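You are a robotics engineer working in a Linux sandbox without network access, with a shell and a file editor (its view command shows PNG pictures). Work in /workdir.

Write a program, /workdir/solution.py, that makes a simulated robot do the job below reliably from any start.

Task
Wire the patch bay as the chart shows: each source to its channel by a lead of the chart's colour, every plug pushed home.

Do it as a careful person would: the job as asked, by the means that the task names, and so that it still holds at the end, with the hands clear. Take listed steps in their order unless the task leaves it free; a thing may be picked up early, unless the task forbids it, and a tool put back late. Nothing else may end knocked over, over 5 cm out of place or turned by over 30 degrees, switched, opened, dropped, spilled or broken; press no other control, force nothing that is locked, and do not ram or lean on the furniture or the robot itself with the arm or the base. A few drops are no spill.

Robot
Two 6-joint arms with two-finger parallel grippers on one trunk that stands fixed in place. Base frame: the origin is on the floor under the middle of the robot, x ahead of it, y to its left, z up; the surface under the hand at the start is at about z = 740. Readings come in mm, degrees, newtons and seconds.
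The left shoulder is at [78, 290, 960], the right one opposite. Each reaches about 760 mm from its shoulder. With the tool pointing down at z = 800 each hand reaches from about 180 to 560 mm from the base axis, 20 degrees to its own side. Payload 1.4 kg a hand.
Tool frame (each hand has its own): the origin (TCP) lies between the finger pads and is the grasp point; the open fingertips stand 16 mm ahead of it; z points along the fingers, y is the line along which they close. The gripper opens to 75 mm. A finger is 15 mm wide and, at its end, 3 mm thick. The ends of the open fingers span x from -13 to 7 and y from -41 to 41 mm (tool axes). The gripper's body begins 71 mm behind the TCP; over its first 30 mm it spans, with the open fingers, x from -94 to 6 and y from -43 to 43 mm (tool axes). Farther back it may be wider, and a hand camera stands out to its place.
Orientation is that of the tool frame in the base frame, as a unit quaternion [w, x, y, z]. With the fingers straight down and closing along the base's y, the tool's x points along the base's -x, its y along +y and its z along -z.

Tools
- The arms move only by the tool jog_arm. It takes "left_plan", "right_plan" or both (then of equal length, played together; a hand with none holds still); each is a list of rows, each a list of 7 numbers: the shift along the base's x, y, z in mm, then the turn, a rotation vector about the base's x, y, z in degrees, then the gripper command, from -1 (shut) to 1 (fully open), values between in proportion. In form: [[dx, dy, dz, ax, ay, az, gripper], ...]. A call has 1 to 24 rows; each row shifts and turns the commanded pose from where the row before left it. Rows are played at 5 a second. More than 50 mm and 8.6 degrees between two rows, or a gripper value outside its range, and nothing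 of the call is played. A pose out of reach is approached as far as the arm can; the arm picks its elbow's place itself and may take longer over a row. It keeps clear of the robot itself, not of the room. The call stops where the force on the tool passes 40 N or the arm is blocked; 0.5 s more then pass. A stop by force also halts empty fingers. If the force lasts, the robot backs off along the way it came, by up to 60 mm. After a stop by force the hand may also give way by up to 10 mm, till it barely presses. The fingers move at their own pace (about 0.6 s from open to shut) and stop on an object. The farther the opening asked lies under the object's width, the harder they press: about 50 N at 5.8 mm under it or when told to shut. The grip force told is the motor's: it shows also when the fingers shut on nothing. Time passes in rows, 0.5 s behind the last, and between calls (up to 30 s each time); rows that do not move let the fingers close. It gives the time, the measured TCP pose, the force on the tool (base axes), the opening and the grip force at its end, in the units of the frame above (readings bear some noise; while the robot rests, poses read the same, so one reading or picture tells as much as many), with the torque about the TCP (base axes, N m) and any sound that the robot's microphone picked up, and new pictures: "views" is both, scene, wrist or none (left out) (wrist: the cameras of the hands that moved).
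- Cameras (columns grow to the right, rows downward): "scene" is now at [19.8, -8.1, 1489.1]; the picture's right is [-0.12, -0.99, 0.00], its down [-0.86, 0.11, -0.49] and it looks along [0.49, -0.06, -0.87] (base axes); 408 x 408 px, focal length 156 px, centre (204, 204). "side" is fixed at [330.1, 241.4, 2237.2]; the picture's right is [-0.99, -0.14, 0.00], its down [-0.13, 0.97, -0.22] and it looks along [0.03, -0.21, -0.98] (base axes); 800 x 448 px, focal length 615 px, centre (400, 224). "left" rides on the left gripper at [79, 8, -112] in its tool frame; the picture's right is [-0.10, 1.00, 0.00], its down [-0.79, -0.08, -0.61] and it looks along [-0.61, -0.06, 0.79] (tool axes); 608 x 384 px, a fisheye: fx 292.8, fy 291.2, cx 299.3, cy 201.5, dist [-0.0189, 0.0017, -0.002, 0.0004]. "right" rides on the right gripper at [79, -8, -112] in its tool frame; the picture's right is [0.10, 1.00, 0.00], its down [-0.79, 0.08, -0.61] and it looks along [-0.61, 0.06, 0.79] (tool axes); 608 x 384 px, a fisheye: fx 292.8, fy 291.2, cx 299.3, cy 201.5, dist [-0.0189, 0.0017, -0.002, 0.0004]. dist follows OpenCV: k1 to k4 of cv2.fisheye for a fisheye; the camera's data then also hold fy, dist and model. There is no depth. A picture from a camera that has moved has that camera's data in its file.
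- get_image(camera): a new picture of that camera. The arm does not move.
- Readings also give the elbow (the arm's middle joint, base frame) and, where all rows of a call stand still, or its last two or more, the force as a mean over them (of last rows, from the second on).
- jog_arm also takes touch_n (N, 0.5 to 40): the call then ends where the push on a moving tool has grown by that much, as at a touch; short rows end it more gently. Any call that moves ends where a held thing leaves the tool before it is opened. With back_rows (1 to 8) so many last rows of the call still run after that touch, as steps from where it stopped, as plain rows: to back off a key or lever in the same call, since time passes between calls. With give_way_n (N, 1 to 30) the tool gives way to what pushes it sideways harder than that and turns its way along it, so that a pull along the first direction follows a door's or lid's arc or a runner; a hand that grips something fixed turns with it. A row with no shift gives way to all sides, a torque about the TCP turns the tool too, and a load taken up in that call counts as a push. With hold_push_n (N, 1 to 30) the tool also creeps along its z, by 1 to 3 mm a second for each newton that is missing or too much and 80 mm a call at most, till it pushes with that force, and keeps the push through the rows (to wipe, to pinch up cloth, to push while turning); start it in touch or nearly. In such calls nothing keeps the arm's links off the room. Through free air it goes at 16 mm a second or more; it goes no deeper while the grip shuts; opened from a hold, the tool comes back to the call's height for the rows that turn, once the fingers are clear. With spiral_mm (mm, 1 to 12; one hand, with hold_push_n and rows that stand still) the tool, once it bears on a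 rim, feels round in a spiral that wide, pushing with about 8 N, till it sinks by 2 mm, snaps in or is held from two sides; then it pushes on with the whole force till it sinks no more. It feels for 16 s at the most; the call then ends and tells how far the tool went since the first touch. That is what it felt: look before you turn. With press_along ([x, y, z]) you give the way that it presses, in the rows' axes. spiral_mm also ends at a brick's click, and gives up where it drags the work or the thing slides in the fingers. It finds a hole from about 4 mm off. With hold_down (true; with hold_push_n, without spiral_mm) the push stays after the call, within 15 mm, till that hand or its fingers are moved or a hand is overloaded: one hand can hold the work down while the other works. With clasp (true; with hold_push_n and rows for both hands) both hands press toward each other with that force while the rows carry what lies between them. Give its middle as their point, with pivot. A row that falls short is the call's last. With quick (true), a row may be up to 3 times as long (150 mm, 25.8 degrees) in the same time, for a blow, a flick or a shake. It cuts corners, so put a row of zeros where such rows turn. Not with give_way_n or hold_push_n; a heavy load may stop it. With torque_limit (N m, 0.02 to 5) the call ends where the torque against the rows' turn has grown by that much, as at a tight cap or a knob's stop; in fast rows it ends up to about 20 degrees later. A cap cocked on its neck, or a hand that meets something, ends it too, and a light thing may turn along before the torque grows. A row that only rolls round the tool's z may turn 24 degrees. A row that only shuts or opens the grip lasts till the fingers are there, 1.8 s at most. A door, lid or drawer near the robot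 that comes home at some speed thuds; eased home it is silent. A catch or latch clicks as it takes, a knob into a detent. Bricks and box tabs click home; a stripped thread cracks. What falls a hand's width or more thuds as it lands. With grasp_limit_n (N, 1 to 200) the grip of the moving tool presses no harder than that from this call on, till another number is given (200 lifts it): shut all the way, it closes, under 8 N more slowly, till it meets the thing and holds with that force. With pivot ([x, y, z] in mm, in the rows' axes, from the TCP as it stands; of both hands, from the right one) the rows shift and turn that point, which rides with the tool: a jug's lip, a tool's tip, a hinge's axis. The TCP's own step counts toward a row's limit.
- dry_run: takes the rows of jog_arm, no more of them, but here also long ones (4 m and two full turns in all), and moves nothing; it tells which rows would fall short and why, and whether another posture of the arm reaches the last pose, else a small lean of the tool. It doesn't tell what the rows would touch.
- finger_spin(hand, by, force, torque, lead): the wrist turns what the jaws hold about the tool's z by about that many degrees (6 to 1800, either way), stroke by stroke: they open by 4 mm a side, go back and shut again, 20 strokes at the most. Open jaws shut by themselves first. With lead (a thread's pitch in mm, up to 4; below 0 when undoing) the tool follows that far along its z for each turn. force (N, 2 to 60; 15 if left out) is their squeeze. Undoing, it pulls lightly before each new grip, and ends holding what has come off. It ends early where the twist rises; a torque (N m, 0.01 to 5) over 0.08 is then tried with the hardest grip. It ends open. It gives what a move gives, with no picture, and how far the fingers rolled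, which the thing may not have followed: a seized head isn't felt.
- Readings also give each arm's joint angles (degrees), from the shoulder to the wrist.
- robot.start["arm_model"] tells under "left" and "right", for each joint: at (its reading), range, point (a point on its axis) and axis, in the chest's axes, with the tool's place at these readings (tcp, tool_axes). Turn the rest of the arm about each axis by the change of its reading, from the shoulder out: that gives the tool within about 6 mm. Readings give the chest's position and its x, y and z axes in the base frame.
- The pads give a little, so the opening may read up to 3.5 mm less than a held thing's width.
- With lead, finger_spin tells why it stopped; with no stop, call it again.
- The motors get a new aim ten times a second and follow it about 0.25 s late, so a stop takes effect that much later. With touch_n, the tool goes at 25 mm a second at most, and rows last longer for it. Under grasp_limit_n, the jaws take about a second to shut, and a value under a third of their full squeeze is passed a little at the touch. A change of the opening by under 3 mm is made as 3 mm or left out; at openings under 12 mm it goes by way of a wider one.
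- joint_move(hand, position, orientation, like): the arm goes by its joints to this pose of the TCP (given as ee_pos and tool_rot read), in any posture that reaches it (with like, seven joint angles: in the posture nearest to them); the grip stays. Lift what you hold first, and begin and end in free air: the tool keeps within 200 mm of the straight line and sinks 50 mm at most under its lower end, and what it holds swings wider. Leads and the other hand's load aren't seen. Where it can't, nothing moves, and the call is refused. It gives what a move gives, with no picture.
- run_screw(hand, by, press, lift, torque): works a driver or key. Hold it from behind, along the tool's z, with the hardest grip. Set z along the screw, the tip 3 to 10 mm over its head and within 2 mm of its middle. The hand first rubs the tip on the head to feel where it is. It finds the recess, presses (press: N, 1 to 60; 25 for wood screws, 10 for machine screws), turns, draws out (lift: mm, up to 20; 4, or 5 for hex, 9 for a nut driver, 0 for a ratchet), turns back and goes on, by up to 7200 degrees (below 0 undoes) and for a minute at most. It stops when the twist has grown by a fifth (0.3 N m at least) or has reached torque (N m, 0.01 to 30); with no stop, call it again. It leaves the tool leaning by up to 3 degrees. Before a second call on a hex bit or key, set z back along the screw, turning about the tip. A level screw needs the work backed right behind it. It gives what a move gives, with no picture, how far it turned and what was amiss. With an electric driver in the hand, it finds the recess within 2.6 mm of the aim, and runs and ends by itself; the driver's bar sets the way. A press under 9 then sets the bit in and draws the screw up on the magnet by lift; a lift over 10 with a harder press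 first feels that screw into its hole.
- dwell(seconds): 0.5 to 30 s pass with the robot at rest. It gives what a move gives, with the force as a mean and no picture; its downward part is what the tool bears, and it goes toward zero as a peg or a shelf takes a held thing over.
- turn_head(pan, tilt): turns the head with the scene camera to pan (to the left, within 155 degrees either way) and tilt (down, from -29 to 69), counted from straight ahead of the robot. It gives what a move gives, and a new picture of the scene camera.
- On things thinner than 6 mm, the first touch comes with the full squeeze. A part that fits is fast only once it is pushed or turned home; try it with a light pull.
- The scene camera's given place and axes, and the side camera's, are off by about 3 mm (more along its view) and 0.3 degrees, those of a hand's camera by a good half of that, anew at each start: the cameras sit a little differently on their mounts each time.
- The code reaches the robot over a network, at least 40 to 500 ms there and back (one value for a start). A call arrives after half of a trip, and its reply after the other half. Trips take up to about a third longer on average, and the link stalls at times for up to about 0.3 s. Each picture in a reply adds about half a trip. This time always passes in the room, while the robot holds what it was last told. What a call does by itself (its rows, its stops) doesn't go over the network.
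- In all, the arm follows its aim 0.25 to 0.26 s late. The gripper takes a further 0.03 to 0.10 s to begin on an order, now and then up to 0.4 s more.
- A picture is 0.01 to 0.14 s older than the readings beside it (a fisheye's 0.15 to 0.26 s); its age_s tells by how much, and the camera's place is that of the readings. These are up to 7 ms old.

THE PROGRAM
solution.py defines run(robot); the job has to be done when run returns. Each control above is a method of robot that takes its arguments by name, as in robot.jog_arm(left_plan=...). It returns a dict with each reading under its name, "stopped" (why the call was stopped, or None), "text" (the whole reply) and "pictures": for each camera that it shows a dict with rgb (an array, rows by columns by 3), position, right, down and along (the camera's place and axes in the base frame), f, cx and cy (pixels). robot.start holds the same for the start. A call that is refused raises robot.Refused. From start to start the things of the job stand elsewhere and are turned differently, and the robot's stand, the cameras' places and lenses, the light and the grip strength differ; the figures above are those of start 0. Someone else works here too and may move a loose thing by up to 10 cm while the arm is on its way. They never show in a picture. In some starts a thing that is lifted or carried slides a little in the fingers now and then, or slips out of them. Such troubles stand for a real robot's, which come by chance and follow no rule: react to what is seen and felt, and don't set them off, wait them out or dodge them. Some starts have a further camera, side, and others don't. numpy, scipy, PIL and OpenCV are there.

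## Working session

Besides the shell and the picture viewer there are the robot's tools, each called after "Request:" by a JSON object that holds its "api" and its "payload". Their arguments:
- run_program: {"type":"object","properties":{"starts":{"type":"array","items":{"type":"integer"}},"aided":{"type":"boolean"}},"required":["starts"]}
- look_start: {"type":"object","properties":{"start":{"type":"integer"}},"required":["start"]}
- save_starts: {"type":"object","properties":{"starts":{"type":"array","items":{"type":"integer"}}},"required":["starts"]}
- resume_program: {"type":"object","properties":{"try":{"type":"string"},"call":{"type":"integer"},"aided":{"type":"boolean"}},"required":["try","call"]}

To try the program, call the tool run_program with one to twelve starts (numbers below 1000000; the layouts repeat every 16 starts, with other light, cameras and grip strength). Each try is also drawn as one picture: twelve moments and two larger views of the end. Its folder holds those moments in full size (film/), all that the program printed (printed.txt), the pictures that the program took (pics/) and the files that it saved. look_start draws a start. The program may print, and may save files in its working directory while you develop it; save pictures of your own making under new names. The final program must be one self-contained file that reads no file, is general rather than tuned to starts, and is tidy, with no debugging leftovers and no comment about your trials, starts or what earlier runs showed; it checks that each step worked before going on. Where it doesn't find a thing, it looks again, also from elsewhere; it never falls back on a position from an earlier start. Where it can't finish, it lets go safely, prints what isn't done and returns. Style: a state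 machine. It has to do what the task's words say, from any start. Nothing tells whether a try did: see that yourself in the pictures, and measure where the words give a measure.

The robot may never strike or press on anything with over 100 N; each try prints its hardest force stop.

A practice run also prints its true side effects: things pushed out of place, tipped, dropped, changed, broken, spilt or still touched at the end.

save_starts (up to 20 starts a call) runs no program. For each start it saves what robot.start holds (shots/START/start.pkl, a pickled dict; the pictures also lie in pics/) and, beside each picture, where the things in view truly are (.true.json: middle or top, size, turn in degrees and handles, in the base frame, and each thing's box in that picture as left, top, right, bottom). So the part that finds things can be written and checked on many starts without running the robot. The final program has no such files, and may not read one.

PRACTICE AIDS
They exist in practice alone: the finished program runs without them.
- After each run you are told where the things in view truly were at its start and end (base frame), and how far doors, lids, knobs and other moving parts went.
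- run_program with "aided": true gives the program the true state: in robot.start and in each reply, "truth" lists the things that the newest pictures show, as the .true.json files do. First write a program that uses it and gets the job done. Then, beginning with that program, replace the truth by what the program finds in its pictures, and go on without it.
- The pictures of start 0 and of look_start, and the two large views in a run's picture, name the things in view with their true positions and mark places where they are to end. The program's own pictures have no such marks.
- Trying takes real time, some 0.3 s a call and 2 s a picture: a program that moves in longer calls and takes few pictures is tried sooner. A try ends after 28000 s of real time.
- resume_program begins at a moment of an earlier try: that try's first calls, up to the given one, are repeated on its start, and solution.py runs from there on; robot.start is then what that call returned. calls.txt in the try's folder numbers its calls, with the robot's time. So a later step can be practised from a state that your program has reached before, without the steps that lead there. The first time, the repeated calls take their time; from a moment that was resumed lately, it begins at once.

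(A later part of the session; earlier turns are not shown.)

```bash
cd /workdir && wc -l src/* && cat src/i_fitter.py
```

```text
   201 src/a_base.py
   367 src/b_arm.py
   125 src/c_plug.py
   161 src/d_bay.py
   164 src/e_table.py
    51 src/f_chart.py
    91 src/g_grip.py
   151 src/h_cell.py
   324 src/i_fitter.py
   272 src/j_plan.py
   387 src/k_job.py
  2294 total


# ---------------------------------------------------------------------------
# Handling the leads
# ---------------------------------------------------------------------------

# How an arm stands to a jack: its roll about the plug, and the jacks that must be empty for that.
Stance = collections.namedtuple("Stance", "cost arm jack roll empty")


class Fitter(Cell):
    """Picks plugs up, carries and lays their leads, and pushes them into the jacks."""

    LANE = -125.0                   # bay x along which leads are carried and laid
    HOME_DEPTH = 28.0               # a pin that shows less deep than this isn't home
    SURE_DEPTH = 29.2               # and one that shows deeper than this is
    FORCES = (16.0, 21.0, 24.0, 24.0) + (28.0,) * 4
    PULLS = (8.0, 12.0, 16.0, 20.0, 24.0, 28.0, 32.0)
    HOLD_FORCE = 28.0
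    NUDGES = ((0, 0.5), (0, 2.2), (0, -1), (2.2, 0.5), (-2.2, 0.5), (0, -2.5))      # aims at a jack: leftward and up

    def __init__(self, robot):
        super().__init__(robot)
        self.seen_bay = self.bay    # as the working hand's last picture shows it
        self.holder = None          # the arm that is at the bay's top
        self.depths = {}            # how deep each plug was last seen in its jack

    # -- picking up and putting down

    @staticmethod
    def hover(pose):
        return pose.nudged(45 * UP + 10 * np.cross(pose.axes[:, 1], UP))

    @staticmethod
    def see_lying(arm, plug, raised, reach):
        """From over it, find a plug within reach of where it is thought to lie: on the table, or raised on cords."""
        guess = Plug(plug.colour, [*plug.centre[:2], TABLE_Z + PLUG_RADIUS + 2 * raised], heading(plug.yaw))
        shifts = np.arange(-reach, reach + 1, 1.5)
        found = fit_plug(arm.view, guess, np.cross(UP, guess.axis), (14, 14, 1.2 + 2 * raised, 14, 1.5 + 3 * raised),
                         (shifts[::2], shifts, (0,), (-14, -7, 0, 7, 14), (0,)))
        if found.quality < 0.55:
            raise Setback(f"the {plug.colour} plug isn't where it was")
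        return found

    @staticmethod
    def shut_at(arm, pose, grip):
        """Come down to a pose with the fingers' ends on the table, and shut them."""
        above = pose.nudged(15 * UP)
        for _ in range(2):
            arm.settle(above, -UP, run=10, rest=0)
            if np.linalg.norm((arm.pose.origin - above.origin)[:2]) < 4:
                break
        arm.move(pose.nudged(-2 * UP), speed=12, rest=0)
        arm.press(-2.0 * UP, arm.pose([7, 0, 16]), rows=2, rest=0)
        arm.grip(0.0, look=True)
        if grip.askew and arm.width > 13.2:
            arm.grip(arm.width + 8)
            arm.grip(0.0, look=True)
        if not 10.0 < arm.width < 14.5:
            arm.grip(grip.opening)
            raise Setback("the fingers didn't close on the plug alone")

    def pick(self, arm, plug, grip):
        """Take a plug from the table, anew if it sits too far forward or back in the fingers, and lift it a little."""
        pose, arm.gripped = grip.on(plug), grip.held(plug.colour)
        forward = pose.axes @ arm.gripped.axis
        pose = pose.nudged(2 * forward)
        for allowed in (5.5, 7.0, np.inf):
            self.shut_at(arm, pose, grip)
            found = self.fit_held(arm)
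            slid = (found.centre - arm.gripped.centre) @ arm.gripped.axis
            if found.quality < 0.5 or abs(slid) < allowed or arm.room(pose.nudged(slid * forward)) < arm.LAST_ROOM + 1:
                break
            arm.grip(grip.opening)
            arm.follow(pose.nudged(18 * UP), speed=15, rest=0)
            pose = pose.nudged(slid * forward)
        arm.held, arm.trail = arm.gripped, [arm.reading]
        arm.follow(self.hover(pose), speed=20, look=True)
        self.see_held(arm)

    @staticmethod
    def fit_held(arm):
        """The plug between the fingers in the newest picture; a fit far from the last one has to be clearly better."""
        meant, last, across = arm.gripped, arm.held or arm.gripped, np.array([0.0, 1.0, 0.0])
        axes = np.array([meant.axis, across, np.cross(meant.axis, across)])
        as_before = np.concatenate([axes @ (last.centre - meant.centre), np.degrees(axes[1:] @ last.axis)])[:, None]
        anywhere = ((-6, 0, 6, 12), np.arange(-4, 5), np.arange(-7, 8), (0,), np.arange(-15, 16, 3))
        fits = [(fit_plug(arm.view.placed(arm.mount), meant, across, (3, 3, 3, 0.7, 7), search), favour)
                for search, favour in ((as_before, 0.12 * (last is not meant)), (anywhere, 0.0))]
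        return max(fits, key=lambda fit: fit[0].quality + fit[1] - 2.6 * (fit[0].axis @ axes[2]) ** 2)[0]

    def see_held(self, arm):
        """Find the plug between the fingers in the newest picture."""
        found = self.fit_held(arm)
        if arm.width < 9 or found.quality < 0.33:
            raise Setback(f"the {found.colour} plug doesn't show between the fingers")
        arm.held = found

    def put_down(self, arm, spot):
        """Set the held plug on the table and let go."""
        pose, arm.trail = pose_for(arm.held, spot), []
        arm.move(pose.nudged(25 * UP), pose.nudged(-3 * UP), speed=15, rest=0)
        arm.held, arm.trail = None, [arm.reading]
        arm.play([arm.reading], rest=0)
        arm.grip(26.0)
        arm.follow(pose.nudged(45 * UP), speed=25, rest=0)

    # -- carrying

    @staticmethod
    def hanging(arm, held, point, height):
        """A pose in which the lead's other plug hangs with its tip at a height over a point, or None."""
        for tilt in (55, 42, 68, 30):
            axes = attitude(arm.radial(point), tilt)
            pose = Frame(point * [1, 1, 0] + (TABLE_Z + height) * UP - hanging_tip(held, axes), axes)
            if arm.room(pose) > 0:
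                return pose
        return None

    def carry(self, arm, start, goal):
        """Lift the held lead clear of the table and take it round the bay to hang still over a point."""
        x, y, _ = self.bay.inverse(start)
        first = np.array([min(x, 20), y if x < -40 else np.sign(y) * max(abs(y), BAY_LENGTH / 2 + 80), 0])
        last = self.bay.inverse(goal)
        corners = [first]
        if abs(first[1] - last[1]) > 60:
            corners.append([min(self.LANE, first[0]), first[1], 0])
        corners = self.bay(corners + [last])
        poses = [arm.pose.nudged(max(TABLE_Z + 130 - arm.pose.origin[2], 0) * UP)]
        for a, b in zip(corners, corners[1:]):
            for point in np.linspace(a, b, int(np.linalg.norm(b - a) / 70) + 2)[:-1]:
                poses += list(filter(None, (self.hanging(arm, arm.held, point, height) for height in (110, 80, 50, 20, -10))))[:1]
        end = self.hanging(arm, arm.held, goal, 25)
        if end is None:
            raise Setback(f"the {arm.hand} arm can't lift the lead there")
        arm.move(*poses, end, speed=30, rest=15)

    @staticmethod
    def lay(arm, landing, end, **options):
        """Lower a hanging lead so that its other plug tips over into the landing; then go on to a pose."""
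        touching = arm.pose.nudged(-25 * UP)
        arm.move(touching, touching.nudged(-45 * landing.axis - 45 * UP), end, speed=18, **options)

    def bring(self, arm, end, **options):
        """Take a plug to a pose in a bow over what lies between, and clear of the plugs in their jacks."""
        x, y, z = self.bay.inverse((arm.pose.origin + end.origin) / 2)
        middle = self.bay([min(x, self.LANE + 10) if abs(y) < BAY_LENGTH / 2 + 50 else x, y, max(z, 110)])
        arm.move(Frame(middle, attitude(*(angles_of(arm.pose.axes) + angles_of(end.axes)) / 2)), end, speed=22, **options)

    # -- plugging in

    def slant(self, stance):
        """The direction in which the hand stands off from the plug, as seen along the jack."""
        return self.bay.axes @ turn([stance.roll, 0, 0]) @ UP

    def at_jack(self, held, stance, depth, bay=None):
        """The pose in which a held plug's tip is so far in its jack."""
        return pose_for(held, jack_plug(bay or self.seen_bay, stance.jack, held.colour, depth), stance.roll)

    def over_jack(self, held, stance):
        """The pose from which the hand looks at the jack before it goes down to it."""
        offset = 60 * self.slant(stance)
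        return self.at_jack(held, stance, -28, self.bay).nudged(offset + (135 - JACKS[stance.jack, 2] - offset[2]) * UP)

    def see_bay(self, arm, anew=False):
        """Find the bay in the newest picture: afresh, or close to where the last one showed it."""
        bay, count = self.panel.locate(arm.view, self.bay) if anew else self.panel.track(arm.view, self.seen_bay)
        if count < (9 if anew else 5):
            raise Setback("the bay's front doesn't show")
        self.seen_bay = bay
        if anew and count >= 14 and gap(upright(bay), self.bay)[0] > 20:
            self.bay = upright(bay)

    def tip_place(self, arm, jack):
        """Where the held plug's tip is from the jack's mouth, in the bay's axes."""
        self.see_bay(arm)
        self.see_held(arm)
        return self.seen_bay.inverse(arm.pose(arm.held.tip)) - JACKS[jack]

    def enter(self, stance):
        """From over a jack, bring the pin into its mouth."""
        arm, jack = stance.arm, stance.jack
        self.see_bay(arm, anew=True)
        self.see_held(arm)
        lower = self.at_jack(arm.held, stance, -22)
        beside = lower.nudged(60 * self.slant(stance))
        arm.move(beside.nudged((arm.pose.origin[2] - beside.origin[2]) * UP), beside, lower, speed=20, look=True)
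        self.see_bay(arm)
        bias = np.zeros(3)          # by how much the arm keeps missing
        for nudge in self.NUDGES:
            offset = np.array([0, *nudge])
            for attempt in range(5):
                pose = self.at_jack(arm.held, stance, -5).nudged(self.seen_bay.axes @ (offset - bias))
                arm.settle(pose, self.seen_bay.axes[:, 0], look=True)
                miss = self.tip_place(arm, jack) - offset - [-5, 0, 0]
                askew = np.linalg.norm(np.cross(arm.pose.axes @ arm.held.axis, self.seen_bay.axes[:, 0]))
                if np.hypot(*miss[1:]) < 1.3 and abs(miss[0]) < 4 and askew < 0.04:
                    break
                if attempt:
                    bias = np.clip(bias + [0.3, 0.6, 0.6] * miss, -4, 4)
            inward = self.seen_bay.axes[:, 0]
            arm.play([arm.aim + step * arm.way(inward) for step in np.linspace(0, 10 - miss[0], 5)[1:]], rest=0)
            arm.press(6.0 * inward, arm.pose(arm.held.tip), advance=7, look=True)
            depth, *aside = self.tip_place(arm, jack)
            if depth > 7.5 and np.hypot(*aside) < 2.5:
                self.depths[jack] = depth
                return
            arm.relax(rest=0)
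        raise Setback(f"the plug didn't find {jack_name(jack)}")

    def hold_pose(self, arm, jack, beside, berth=0.0):
        """A pose in which a hand can press on the bay's top while the other pushes from the pose `beside`, or None.

        The robot keeps its arms' aims apart, so these must be clear of each other as well as the arms.
        """
        pusher, options = arm.fellow, []
        pushing = pusher.chain.solve(beside)
        give = pusher.give(pushing, 26 * self.bay.axes[:, 0])
        for y, yaw, tilt in itertools.product(np.linspace(-190, 190, 20), (-90, -65, -40), (10, 25, 40)):
            away = arm.side * (y - JACKS[jack, 1])
            if away > 0:
                options.append((abs(away - 110) / 100 + tilt / 60 + (yaw + 90) / 100, y, arm.side * yaw, tilt))
        for _, y, yaw, tilt in sorted(options):
            axes = self.bay.axes @ attitude(yaw, tilt)
            pose = Frame(self.bay([BAY_DEPTH / 2, y, BAY_HEIGHT]) - axes @ [0, 0, 17], axes)
            if arm.room(pose) > 2 and arm.room(pose.nudged(45 * UP)) > 0:
                joints = arm.chain.solve(pose)
                pressing = joints + arm.give(joints, -self.HOLD_FORCE * UP)
                if arm.distance(joints, pushing) > 12 and all(
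                        arm.distance(pressing, pushing + share * give) > berth for share in (1.0, 0.65, 0.3)):
                    return pose
        return None

    def hold_bay(self, stance, berth=0.0):
        """Press on the bay's top, so that it stays put while the other hand pushes; if it can be, with a wider berth."""
        arm, usual = stance.arm.fellow, self.at_jack(USUAL_HOLD, stance, 12, self.bay)
        poses = (self.hold_pose(arm, stance.jack, beside, room)
                 for room in (berth, berth / 2, 0.0) for beside in (stance.arm.pose, usual))
        pose = next(filter(None, poses), None)
        if pose is None:
            raise Setback("no hand can hold the bay")
        self.aside.discard(arm.hand)
        self.holder = arm
        arm.move(pose.nudged(self.bay.axes @ [-30, arm.side * 110, 90]), pose.nudged(40 * UP), opening=1.0, rest=0)
        arm.move(pose.nudged(-5 * UP), speed=15, rest=0)
        arm.press(-self.HOLD_FORCE * UP, arm.pose([0, 0, 17]), advance=1)

    def let_go_bay(self):
        """Stop pushing and take the holding hand away; where the robot finds it too close, that hand leans aside first."""
        arm = self.holder
        for last_try in (False, False, False, True):
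            try:
                arm.fellow.relax()
                break
            except Setback:
                if last_try:
                    raise
                arm.play([arm.aim + 20 * arm.way(arm.side * self.bay.axes[:, 1])], rest=0)
        arm.relax(rest=0)
        arm.move(arm.pose.nudged(40 * UP), self.rest_pose(arm), rest=0)
        self.holder = None
        self.aside.add(arm.hand)

    def seat(self, stance, berth):
        """Push the entered plug home, harder and harder, and once more when it seems to be there."""
        arm, jack, last = stance.arm, stance.jack, 0.0
        self.hold_bay(stance, berth)
        for force in self.FORCES:
            force = min(force, 22.0) if last > self.HOME_DEPTH + 2 else force
            arm.press(force * self.seen_bay.axes[:, 0], arm.pose(arm.held.tip), advance=4, wiggle=2.5, look=True)
            self.depths[jack] = depth = self.tip_place(arm, jack)[0]
            if last > self.HOME_DEPTH and (depth < last + 1.5 or depth > PIN_LENGTH + 3):
                break
            last = depth
        self.let_go_bay()

    def pull(self, stance):
        """Draw the held plug out of its jack, pulling a little upward so that the hand stays off the table."""
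        arm, inward = stance.arm, self.seen_bay.axes[:, 0]
        self.hold_bay(stance)
        start = arm.pose(arm.held.tip)
        for force in self.PULLS:
            arm.press(force * (0.45 * UP - inward), start - 15 * inward, wiggle=2.5)
            if (start - arm.pose(arm.held.tip)) @ inward > 20:
                return self.let_go_bay()
        raise Setback(f"the plug doesn't come out of {jack_name(stance.jack)}")

    def back_off(self, stance):
        """Take the held plug out of the jack's mouth and clear of the other plugs."""
        arm, back = stance.arm, -self.bay.axes[:, 0]
        way = np.clip(self.seen_bay.inverse(arm.pose(arm.held.tip))[0] + 18, 0, 45)
        arm.follow(arm.pose.nudged(way * back), arm.pose.nudged((way + 5) * back + 60 * self.slant(stance)), speed=15)

    def release(self, stance):
        """Let go of a plug in its jack and draw back to look at it."""
        arm, back, slant = stance.arm, -self.seen_bay.axes[:, 0], self.slant(stance)
        arm.held = None
        arm.grip(21.0)
        start = arm.pose
        arm.follow(*map(start.nudged, (14 * slant + 5 * back, 45 * slant + 20 * back, 50 * slant + 25 * (back + UP))),
                   speed=20, look=True)
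        if gap(start, arm.pose)[0] < 30:
            raise Setback(f"the {arm.hand} hand didn't get clear of {jack_name(stance.jack)}")

    def depth_seen(self, view, jack, colour):
        """How deep a picture shows a plug in its jack: zero if the jack is empty, None if it doesn't show."""
        bay = self.seen_bay
        if jack in self.panel.matches(view, bay, 2, 0.97)[2]:
            return 0.0
        found = fit_plug(view, jack_plug(bay, jack, colour), bay.axes[:, 1], (12, 0.7, 0.7, 1.5, 1.5),
                         (np.arange(-24, 3, 2), (0,), (0,), (0,), (0,)))
        return float(bay.inverse(found.tip)[0]) if found.quality > 0.55 else None

    def regrip(self, stance, colour, depth):
        """From over it, take hold again of a plug that is part of the way in its jack."""
        arm, held, slant = stance.arm, PLUGGING_GRIPS[0].held(colour), self.slant(stance)
        pose = self.at_jack(held, stance, depth - 2)
        arm.move(pose.nudged(55 * slant), speed=20, rest=0, opening=24.0)
        arm.settle(pose.nudged(25 * slant), -slant, look=True)
        self.see_bay(arm)
        arm.settle(self.at_jack(held, stance, depth - 2), -slant, run=15)
        arm.grip(0.0, look=True)
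        arm.gripped = arm.held = held
        self.tip_place(arm, stance.jack)
```

```bash
cd /workdir && cat src/k_job.py
```

```text
# ---------------------------------------------------------------------------
# The job, as a state machine
# ---------------------------------------------------------------------------

State = enum.Enum("State", "FIND_BAY READ_CHART SEARCH PLAN PICK CARRY SHIFT ENTER SEAT CHECK REGRIP "
                           "INSPECT RECOVER FINISH FIND_MATE UNPLUG UNHOOK")


class Job(Planner):
    """Each state is a method that does one step, checks it and names the next state."""

    PLUGGED = (State.SEAT, State.CHECK, State.REGRIP, State.UNPLUG)         # the hand is at a plug in a jack
    HANDLING = (State.PICK, State.CARRY, State.SHIFT, State.ENTER) + PLUGGED
    MOST_SETBACKS = 70
    MOST_TRIES = 12                 # moves toward one jack
    # Places in the bay's frame from which the table is searched: first these, then those of the next row.
    SEARCH_POINTS = (((-110, -80), (-130, -320), (20, -340), (170, -340), (-110, 110), (-130, 320), (20, 340), (170, 340)),
                     ((-60, -440), (100, -450), (260, -320), (-170, -180), (-170, 200), (-60, 480), (100, 480), (260, 340)))

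    def __init__(self, robot):
        super().__init__(robot)
        self.state = State.FIND_BAY
        self.failed_state = None
        self.setbacks = 0
        self.counts = collections.Counter()
        self.current = None         # the move that is under way
        self.shifting = False
        self.mates = {}             # where the free plug of a lead in a jack is expected
        self.arm = self.right
        self.stance = None          # how the jack that is being worked on is reached

    def run(self):
        while self.state is not State.FINISH:
            try:
                self.state = getattr(self, self.state.name.lower() + "_state")()
            except (Setback, self.arm.robot.Refused) as setback:
                print(f"{self.state.name}: {setback}")
                self.setbacks += 1
                if self.state not in (State.RECOVER, State.UNHOOK):
                    self.failed_state = self.state
                self.state = State.UNHOOK if isinstance(setback, Snag) else State.RECOVER
                if self.setbacks >= self.MOST_SETBACKS + 10:
                    self.state = State.FINISH
        self.finish()

    def again(self, *what):
        """Count one more try at something."""
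        self.counts[what] += 1
        return self.counts[what]

    # -- getting to know the place

    def find_bay_state(self):
        if self.again("bay") > 4:
            return State.FINISH
        self.find_bay()
        self.calibrate()
        return State.READ_CHART

    def read_chart_state(self):
        if self.again("chart") > 3:
            return State.FINISH
        readings = []
        for view in self.chart_views():
            chart = read_chart(view, self.bay)
            if chart is not None and chart in readings:
                self.chart = chart
                return State.SEARCH
            readings.append(chart)
        raise Setback("no two pictures of the chart gave the same reading")

    def all_found(self):
        return all(sum(len(lead.plugs) == 2 for lead in self.loose(colour)) >= self.wanted(colour) for colour in COLOURS)

    def search_state(self):
        """Look over the table, and again at every plug that was seen without its fellow."""
        turn_by = (0, 35, -35)[(self.again("search") - 1) % 3]
        for points in self.SEARCH_POINTS:
            for x, y in points:
                if self.all_found():
                    break
                self.survey(self.bay([x, y, 0]), yaw=turn_by)
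            for lead in sorted(self.leads, key=lambda lead: -lead.plugs[0].quality):
                for yaw in (turn_by, turn_by + 40):
                    if lead in self.leads and lead.jack is None and len(lead.plugs) == 1 and not self.all_found():
                        self.survey(lead.plugs[0].boot - 25 * lead.plugs[0].axis, yaw=yaw)
        if self.table is None:
            self.note_table()
        return State.PLAN

    @property
    def lone_jack(self):
        """The filled jack of a wire that has only one of its plugs in, if there is one."""
        return next((jack for wire in self.wires_with(1) for jack in wire.jacks if jack in self.filled), None)

    def find_mate_state(self):
        """Find the free plug of the lead that is in a jack: a plug of its colour that wasn't lying there before."""
        jack = self.lone_jack
        colour, anchor = self.filled[jack], jack_plug(self.bay, jack, self.filled[jack])
        expected = self.mates.get(jack, self.bay([self.LANE, JACKS[jack, 1], 0]))
        self.leads = [lead for lead in self.leads if lead.jack != jack]
        before = list(self.leads)
        lane = [self.bay([self.LANE, JACKS[jack, 1] + y, 0]) for y in (0, 200, -200)]
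        lane.sort(key=lambda point: np.linalg.norm(point - expected))
        for yaw, point in [(0, expected), (35, expected), (-35, expected)] + list(itertools.product((0, 35, -35), lane)):
            self.survey(point, self.arm if yaw == 0 else None, yaw)
            found = []
            for lead in self.leads:
                for plug in lead.plugs:
                    if (lead.jack is None and lead.colour == colour and plug.gap(anchor) < CORD_LENGTH + 50
                            and not any(old.has(plug) and len(old.plugs) + (old.jack is not None) == 2 for old in before)):
                        doubt = np.linalg.norm(plug.centre - expected) / 100 + 4 * (1 - plug.quality) + 2 * (len(lead.plugs) - 1)
                        found.append((doubt, lead, plug))
            doubt, lead, plug = cheapest(found, (np.inf, None, None))
            if doubt < (2.2 if point is expected else 4.5):
                self.leads = [old for old in self.leads if old is not lead] + [self.half_plugged(jack, plug)]
                return State.PLAN
        print(f"FIND_MATE: the other plug of the lead in {jack_name(jack)} doesn't show")
        return State.UNPLUG

    # -- choosing

    def plan_state(self):
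        jack = self.lone_jack
        wires = self.wires_with(0) if jack is None else [self.wire_of(jack)]
        if not wires or self.setbacks >= self.MOST_SETBACKS:
            return State.INSPECT
        halves = [lead for lead in self.leads if lead.jack == jack is not None]
        if jack is not None and not halves:
            return State.FIND_MATE
        move = self.second_move(halves[0]) if halves else self.first_move()
        if move.lead is None:
            self.dropped.add(min(wires, key=lambda wire: len(self.stances(wire.jacks[1], self.filled))))
            return State.PLAN
        tries = self.again("move", move.stance.jack)
        if tries > self.MOST_TRIES:
            self.dropped.add(self.wire_of(move.stance.jack))
            return State.PLAN
        if halves and tries > self.MOST_TRIES // 2 and not self.counts["unplug", jack]:
            return State.UNPLUG
        if not move.lead.plugs:
            self.again("move", move.stance.jack)
            return State.SEARCH
        self.shifting, self.failed_state = move.hold.grip is None, None
        self.current = move._replace(hold=self.hold_for_shift(move)) if self.shifting else move
        if np.isinf(self.current.hold.cost):
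            self.failed_holds.append(move.hold)
            self.forget(move.lead)
            return State.PLAN
        self.arm, self.stance = self.current.hold.arm, move.stance
        return State.PICK

    def forget(self, lead, point=None):
        """Drop what is known of a lead, and look for it where it was or near a point."""
        self.leads = [other for other in self.leads if other is not lead]
        self.look_for(lead.jack, lead.plug_points.mean(0) if point is None else point)

    def look_for(self, jack, point):
        """Look near a point for a loose lead, or note to look there for the free plug of the lead in a jack."""
        if jack in self.filled:
            self.mates[jack] = point
            return
        for yaw in (0, 35):
            self.survey(point, yaw=yaw)
            if self.all_found():
                break

    # -- moving a plug

    def pick_state(self):
        lead, (_, arm, plug, grip) = self.current.lead, self.current.hold
        raised = nearness(Lead(plug.colour, [plug]).points, self.surroundings(plug), 9) > 0
        self.travel(arm, self.hover(grip.on(plug)), look=True, opening=grip.opening)
        for reach in (18, 9, 9):
            found = self.see_lying(arm, plug, raised, reach)
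            surprise = found.gap(plug) + abs(wrap(found.yaw - plug.yaw))
            plug.centre, plug.axis = found.centre, found.axis
            if min(arm.room(grip.on(plug)), arm.room(self.hover(grip.on(plug))) + 1) < arm.LAST_ROOM + 1.5:
                return State.PLAN
            if surprise < 18:
                break
            arm.move(self.hover(grip.on(plug)), look=True)
        self.pick(arm, plug, grip)
        self.leads = [other for other in self.leads if other is not lead]
        if self.shifting:
            return State.SHIFT
        slid = abs((arm.held.centre - USUAL_HOLD.centre) @ USUAL_HOLD.axis)
        if bite(arm.held) < 1.2 or slid > 8.5 or arm.held.axis @ USUAL_HOLD.axis < np.cos(np.radians(13)):
            raise Setback(f"the {plug.colour} plug sits badly in the fingers")
        return State.CARRY

    def carry_state(self):
        arm, move = self.arm, self.current
        end = self.over_jack(arm.held, move.stance)
        if move.lead.jack is None:
            self.current = move._replace(lead=Lead(move.lead.colour, [move.hold.plug]))
            self.carry(arm, move.lead.points.mean(0), move.landing.tip)
            self.lay(arm, move.landing, end, look=True)
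            self.mates[move.stance.jack] = move.landing.centre
        else:
            self.bring(arm, end, look=True)
        return State.ENTER

    def shift_state(self):
        """Lay the held lead down where the arm that is to plug it in can take it well."""
        arm, (_, lead, stance, hold, _) = self.arm, self.current
        _, laid = self.best_spot(arm, arm.held, self.spots(lead, hold.plug, stance.arm))
        if laid is None:
            raise Setback("there is no place to lay the lead")
        above = pose_for(arm.held, laid.plugs[0]).nudged(45 * UP)
        if len(laid.plugs) == 2:
            self.carry(arm, lead.points.mean(0) if len(lead.cord) else arm.pose(arm.held.boot), laid.plugs[1].tip)
            self.lay(arm, laid.plugs[1], above, rest=0)
        else:
            self.bring(arm, above, rest=0)
        self.put_down(arm, laid.plugs[0])
        self.leads = [other for other in self.leads if other is not lead]
        if lead.jack is None:
            self.survey(laid.points.mean(0))
        self.look_for(lead.jack, laid.plugs[0].centre)
        return State.PLAN

    # -- plugging in

    def enter_state(self):
        self.enter(self.stance)
        return State.SEAT

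    def seat_state(self):
        self.seat(self.stance, berth=20.0 * self.counts["seat", self.stance.jack])
        return State.CHECK

    def view_jack(self, stance, aside=0.0):
        """Look at a jack from over it, or from so far to one side."""
        pose = self.over_jack(USUAL_HOLD, stance)
        further = pose.nudged(self.bay.axes @ [-10, aside, 15])
        self.travel(stance.arm, further if stance.arm.room(further) > 0 else pose, look=True, opening=21.0)
        self.see_bay(stance.arm, anew=True)

    def check_state(self):
        """Let go, and see from above whether the plug is home; if it stays hidden, go by what the hand saw."""
        stance, depth = self.stance, None
        arm, jack, wire = stance.arm, stance.jack, self.wire_of(stance.jack)
        if arm.held is not None:
            self.release(stance)
            self.see_bay(arm, anew=True)
            depth = self.depth_seen(arm.view, jack, wire.colour)
        for aside in (0, -45, 45):
            if not depth:
                self.view_jack(stance, aside)
                depth = self.depth_seen(arm.view, jack, wire.colour)
                if depth == 0:
                    self.filled.pop(jack, None)
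                    print(f"CHECK: {jack_name(jack)} is empty")
                    self.look_for(sum(wire.jacks) - jack, self.bay([-80, JACKS[jack, 1], 0]))
                    return State.PLAN
        self.filled[jack], self.depths[jack] = wire.colour, depth or self.depths[jack]
        if self.depths[jack] < self.SURE_DEPTH and self.again("seat", jack) <= (4 if self.depths[jack] < self.HOME_DEPTH else 2):
            return State.REGRIP
        return State.PLAN

    def regrip_state(self):
        jack = self.stance.jack
        self.regrip(self.stance, self.filled[jack], self.depths[jack])
        return State.SEAT

    def unplug_state(self):
        """Pull out a plug whose fellow can't be found or taken, so that its lead can be laid down anew."""
        jack = self.lone_jack
        colour, stances = self.filled[jack], self.stances(jack, self.filled)
        if not stances or self.again("unplug", jack) > 2:
            self.dropped.add(self.wire_of(jack))
            return State.PLAN
        self.stance = stance = stances[0]
        self.arm = stance.arm
        self.view_jack(stance)
        self.regrip(stance, colour, self.depths[jack])
        self.pull(stance)
        self.back_off(stance)
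        del self.filled[jack]
        self.leads = [lead for lead in self.leads if lead.jack != jack]
        plug = self.arm.held.moved(self.arm.pose)
        self.current = Move(0.0, Lead(colour, [plug]), stance, Hold(0.0, self.arm, plug, PLUGGING_GRIPS[0]), None)
        return State.SHIFT

    def inspect_state(self):
        """Look at all the plugs once more, and go back to any that doesn't seem to be home."""
        if self.again("inspect") > 4:
            return State.FINISH
        readings = collections.defaultdict(list)
        for column in range(0, COLUMNS, 2):
            for stance in self.stances(column, ())[:1]:
                self.view_jack(stance)
                for jack, colour in self.filled.items():
                    depth = self.depth_seen(stance.arm.view, jack, colour) if abs(jack % COLUMNS - column) <= 3 else None
                    if depth is not None:
                        readings[jack].append(depth)
        middles = {jack: sorted(depths)[len(depths) // 2] for jack, depths in readings.items() if len(depths) > 1}
        for jack, depth in middles.items():
            if depth < max(self.HOME_DEPTH, np.median(list(middles.values())) - 1.5):
                if depth < self.HOME_DEPTH - 1.5:
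                    self.depths[jack] = depth
                for stance in self.stances(jack, self.filled)[:1]:
                    if self.again("revisit", jack) <= 2:
                        self.arm, self.stance = stance.arm, stance
                        return State.CHECK
        return State.FINISH

    # -- setbacks and the end

    def unhook_state(self):
        """A hand that caught a cord is back down where it did so: let go, and slide the fingers out from under it."""
        arm = next(arm for arm in self.arms if arm.trail)
        self.counts["move", self.stance.jack] += 2
        arm.held = None
        arm.grip(30.0)
        swerve = (0, 25, -25)[self.again("unhook") % 3 - 1]
        arm.follow(arm.pose.nudged(arm.pose.axes @ [0, swerve, -80]), speed=15)
        return State.RECOVER

    def recover_state(self):
        """Get the hands free of whatever they bear on, and go on from what is true now."""
        arm, failed = self.arm, self.failed_state
        if failed not in self.HANDLING:
            return failed
        if self.holder is not None:
            self.let_go_bay()
        else:
            arm.relax()
        if failed in self.PLUGGED:
            self.release(self.stance)
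            return State.CHECK
        move, holding = self.current, arm.held is not None and arm.width > 9
        jack = move.stance.jack
        self.failed_holds.append(move.hold)
        if holding and failed is State.ENTER:
            self.failed_stances[move.stance[1:]] += 1
            self.back_off(move.stance)
            if self.again("enter", jack) % 2:
                arm.move(self.over_jack(arm.held, move.stance), look=True)
                return State.ENTER
        if holding and failed is not State.SHIFT:
            return State.SHIFT
        if holding and self.again("drop", self.counts["move", jack], jack) <= 2:
            self.drop_gently(arm)
        where = arm.pose(move.hold.grip.held("red").boot) * [1, 1, 0] + TABLE_Z * UP
        arm.held = None
        arm.grip(max(arm.opening, 26.0))
        arm.follow(arm.pose.nudged(max(TABLE_Z + 120 - arm.pose.origin[2], 0) * UP), speed=20, rest=0)
        self.forget(move.lead, None if failed is State.PICK else where)
        return State.PLAN

    def drop_gently(self, arm):
        """Lower the held plug to the table in the lane, and let go."""
        y = self.bay.inverse(arm.pose.origin)[1]
        for yaw in sorted(range(-180, 180, 20), key=lambda yaw: abs(wrap(yaw - yaw_of(arm.pose.axes @ arm.held.axis)))):
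            spot = Plug(arm.held.colour, self.bay([self.LANE, y, PLUG_RADIUS]), heading(yaw))
            pose = pose_for(arm.held, spot)
            if arm.room(pose) > 0 and self.hand_clearance(pose) > 6:
                return self.put_down(arm, spot)

    def finish(self):
        """Leave both hands clear, and tell what isn't done."""
        for arm in self.arms:
            try:
                arm.relax()
                if arm.held is not None and self.failed_state in self.PLUGGED:
                    self.release(self.stance)
                elif arm.held is not None:
                    self.drop_gently(arm)
                self.step_aside(arm)
            except (Setback, arm.robot.Refused) as setback:
                print(f"FINISH: {setback}")
        faults = [] if self.chart else ["the bay and its chart couldn't be read"]
        for wire in self.chart:
            for jack in wire.jacks:
                if jack not in self.filled:
                    faults.append(f"{jack_name(jack)} lacks its {wire.colour} plug")
                elif self.depths[jack] < self.HOME_DEPTH:
                    faults.append(f"the plug in {jack_name(jack)} isn't home")
        print("Not done: " + "; ".join(faults) if faults else "The bay is wired as the chart shows.")


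def run(robot):
    Job(robot).run()
```

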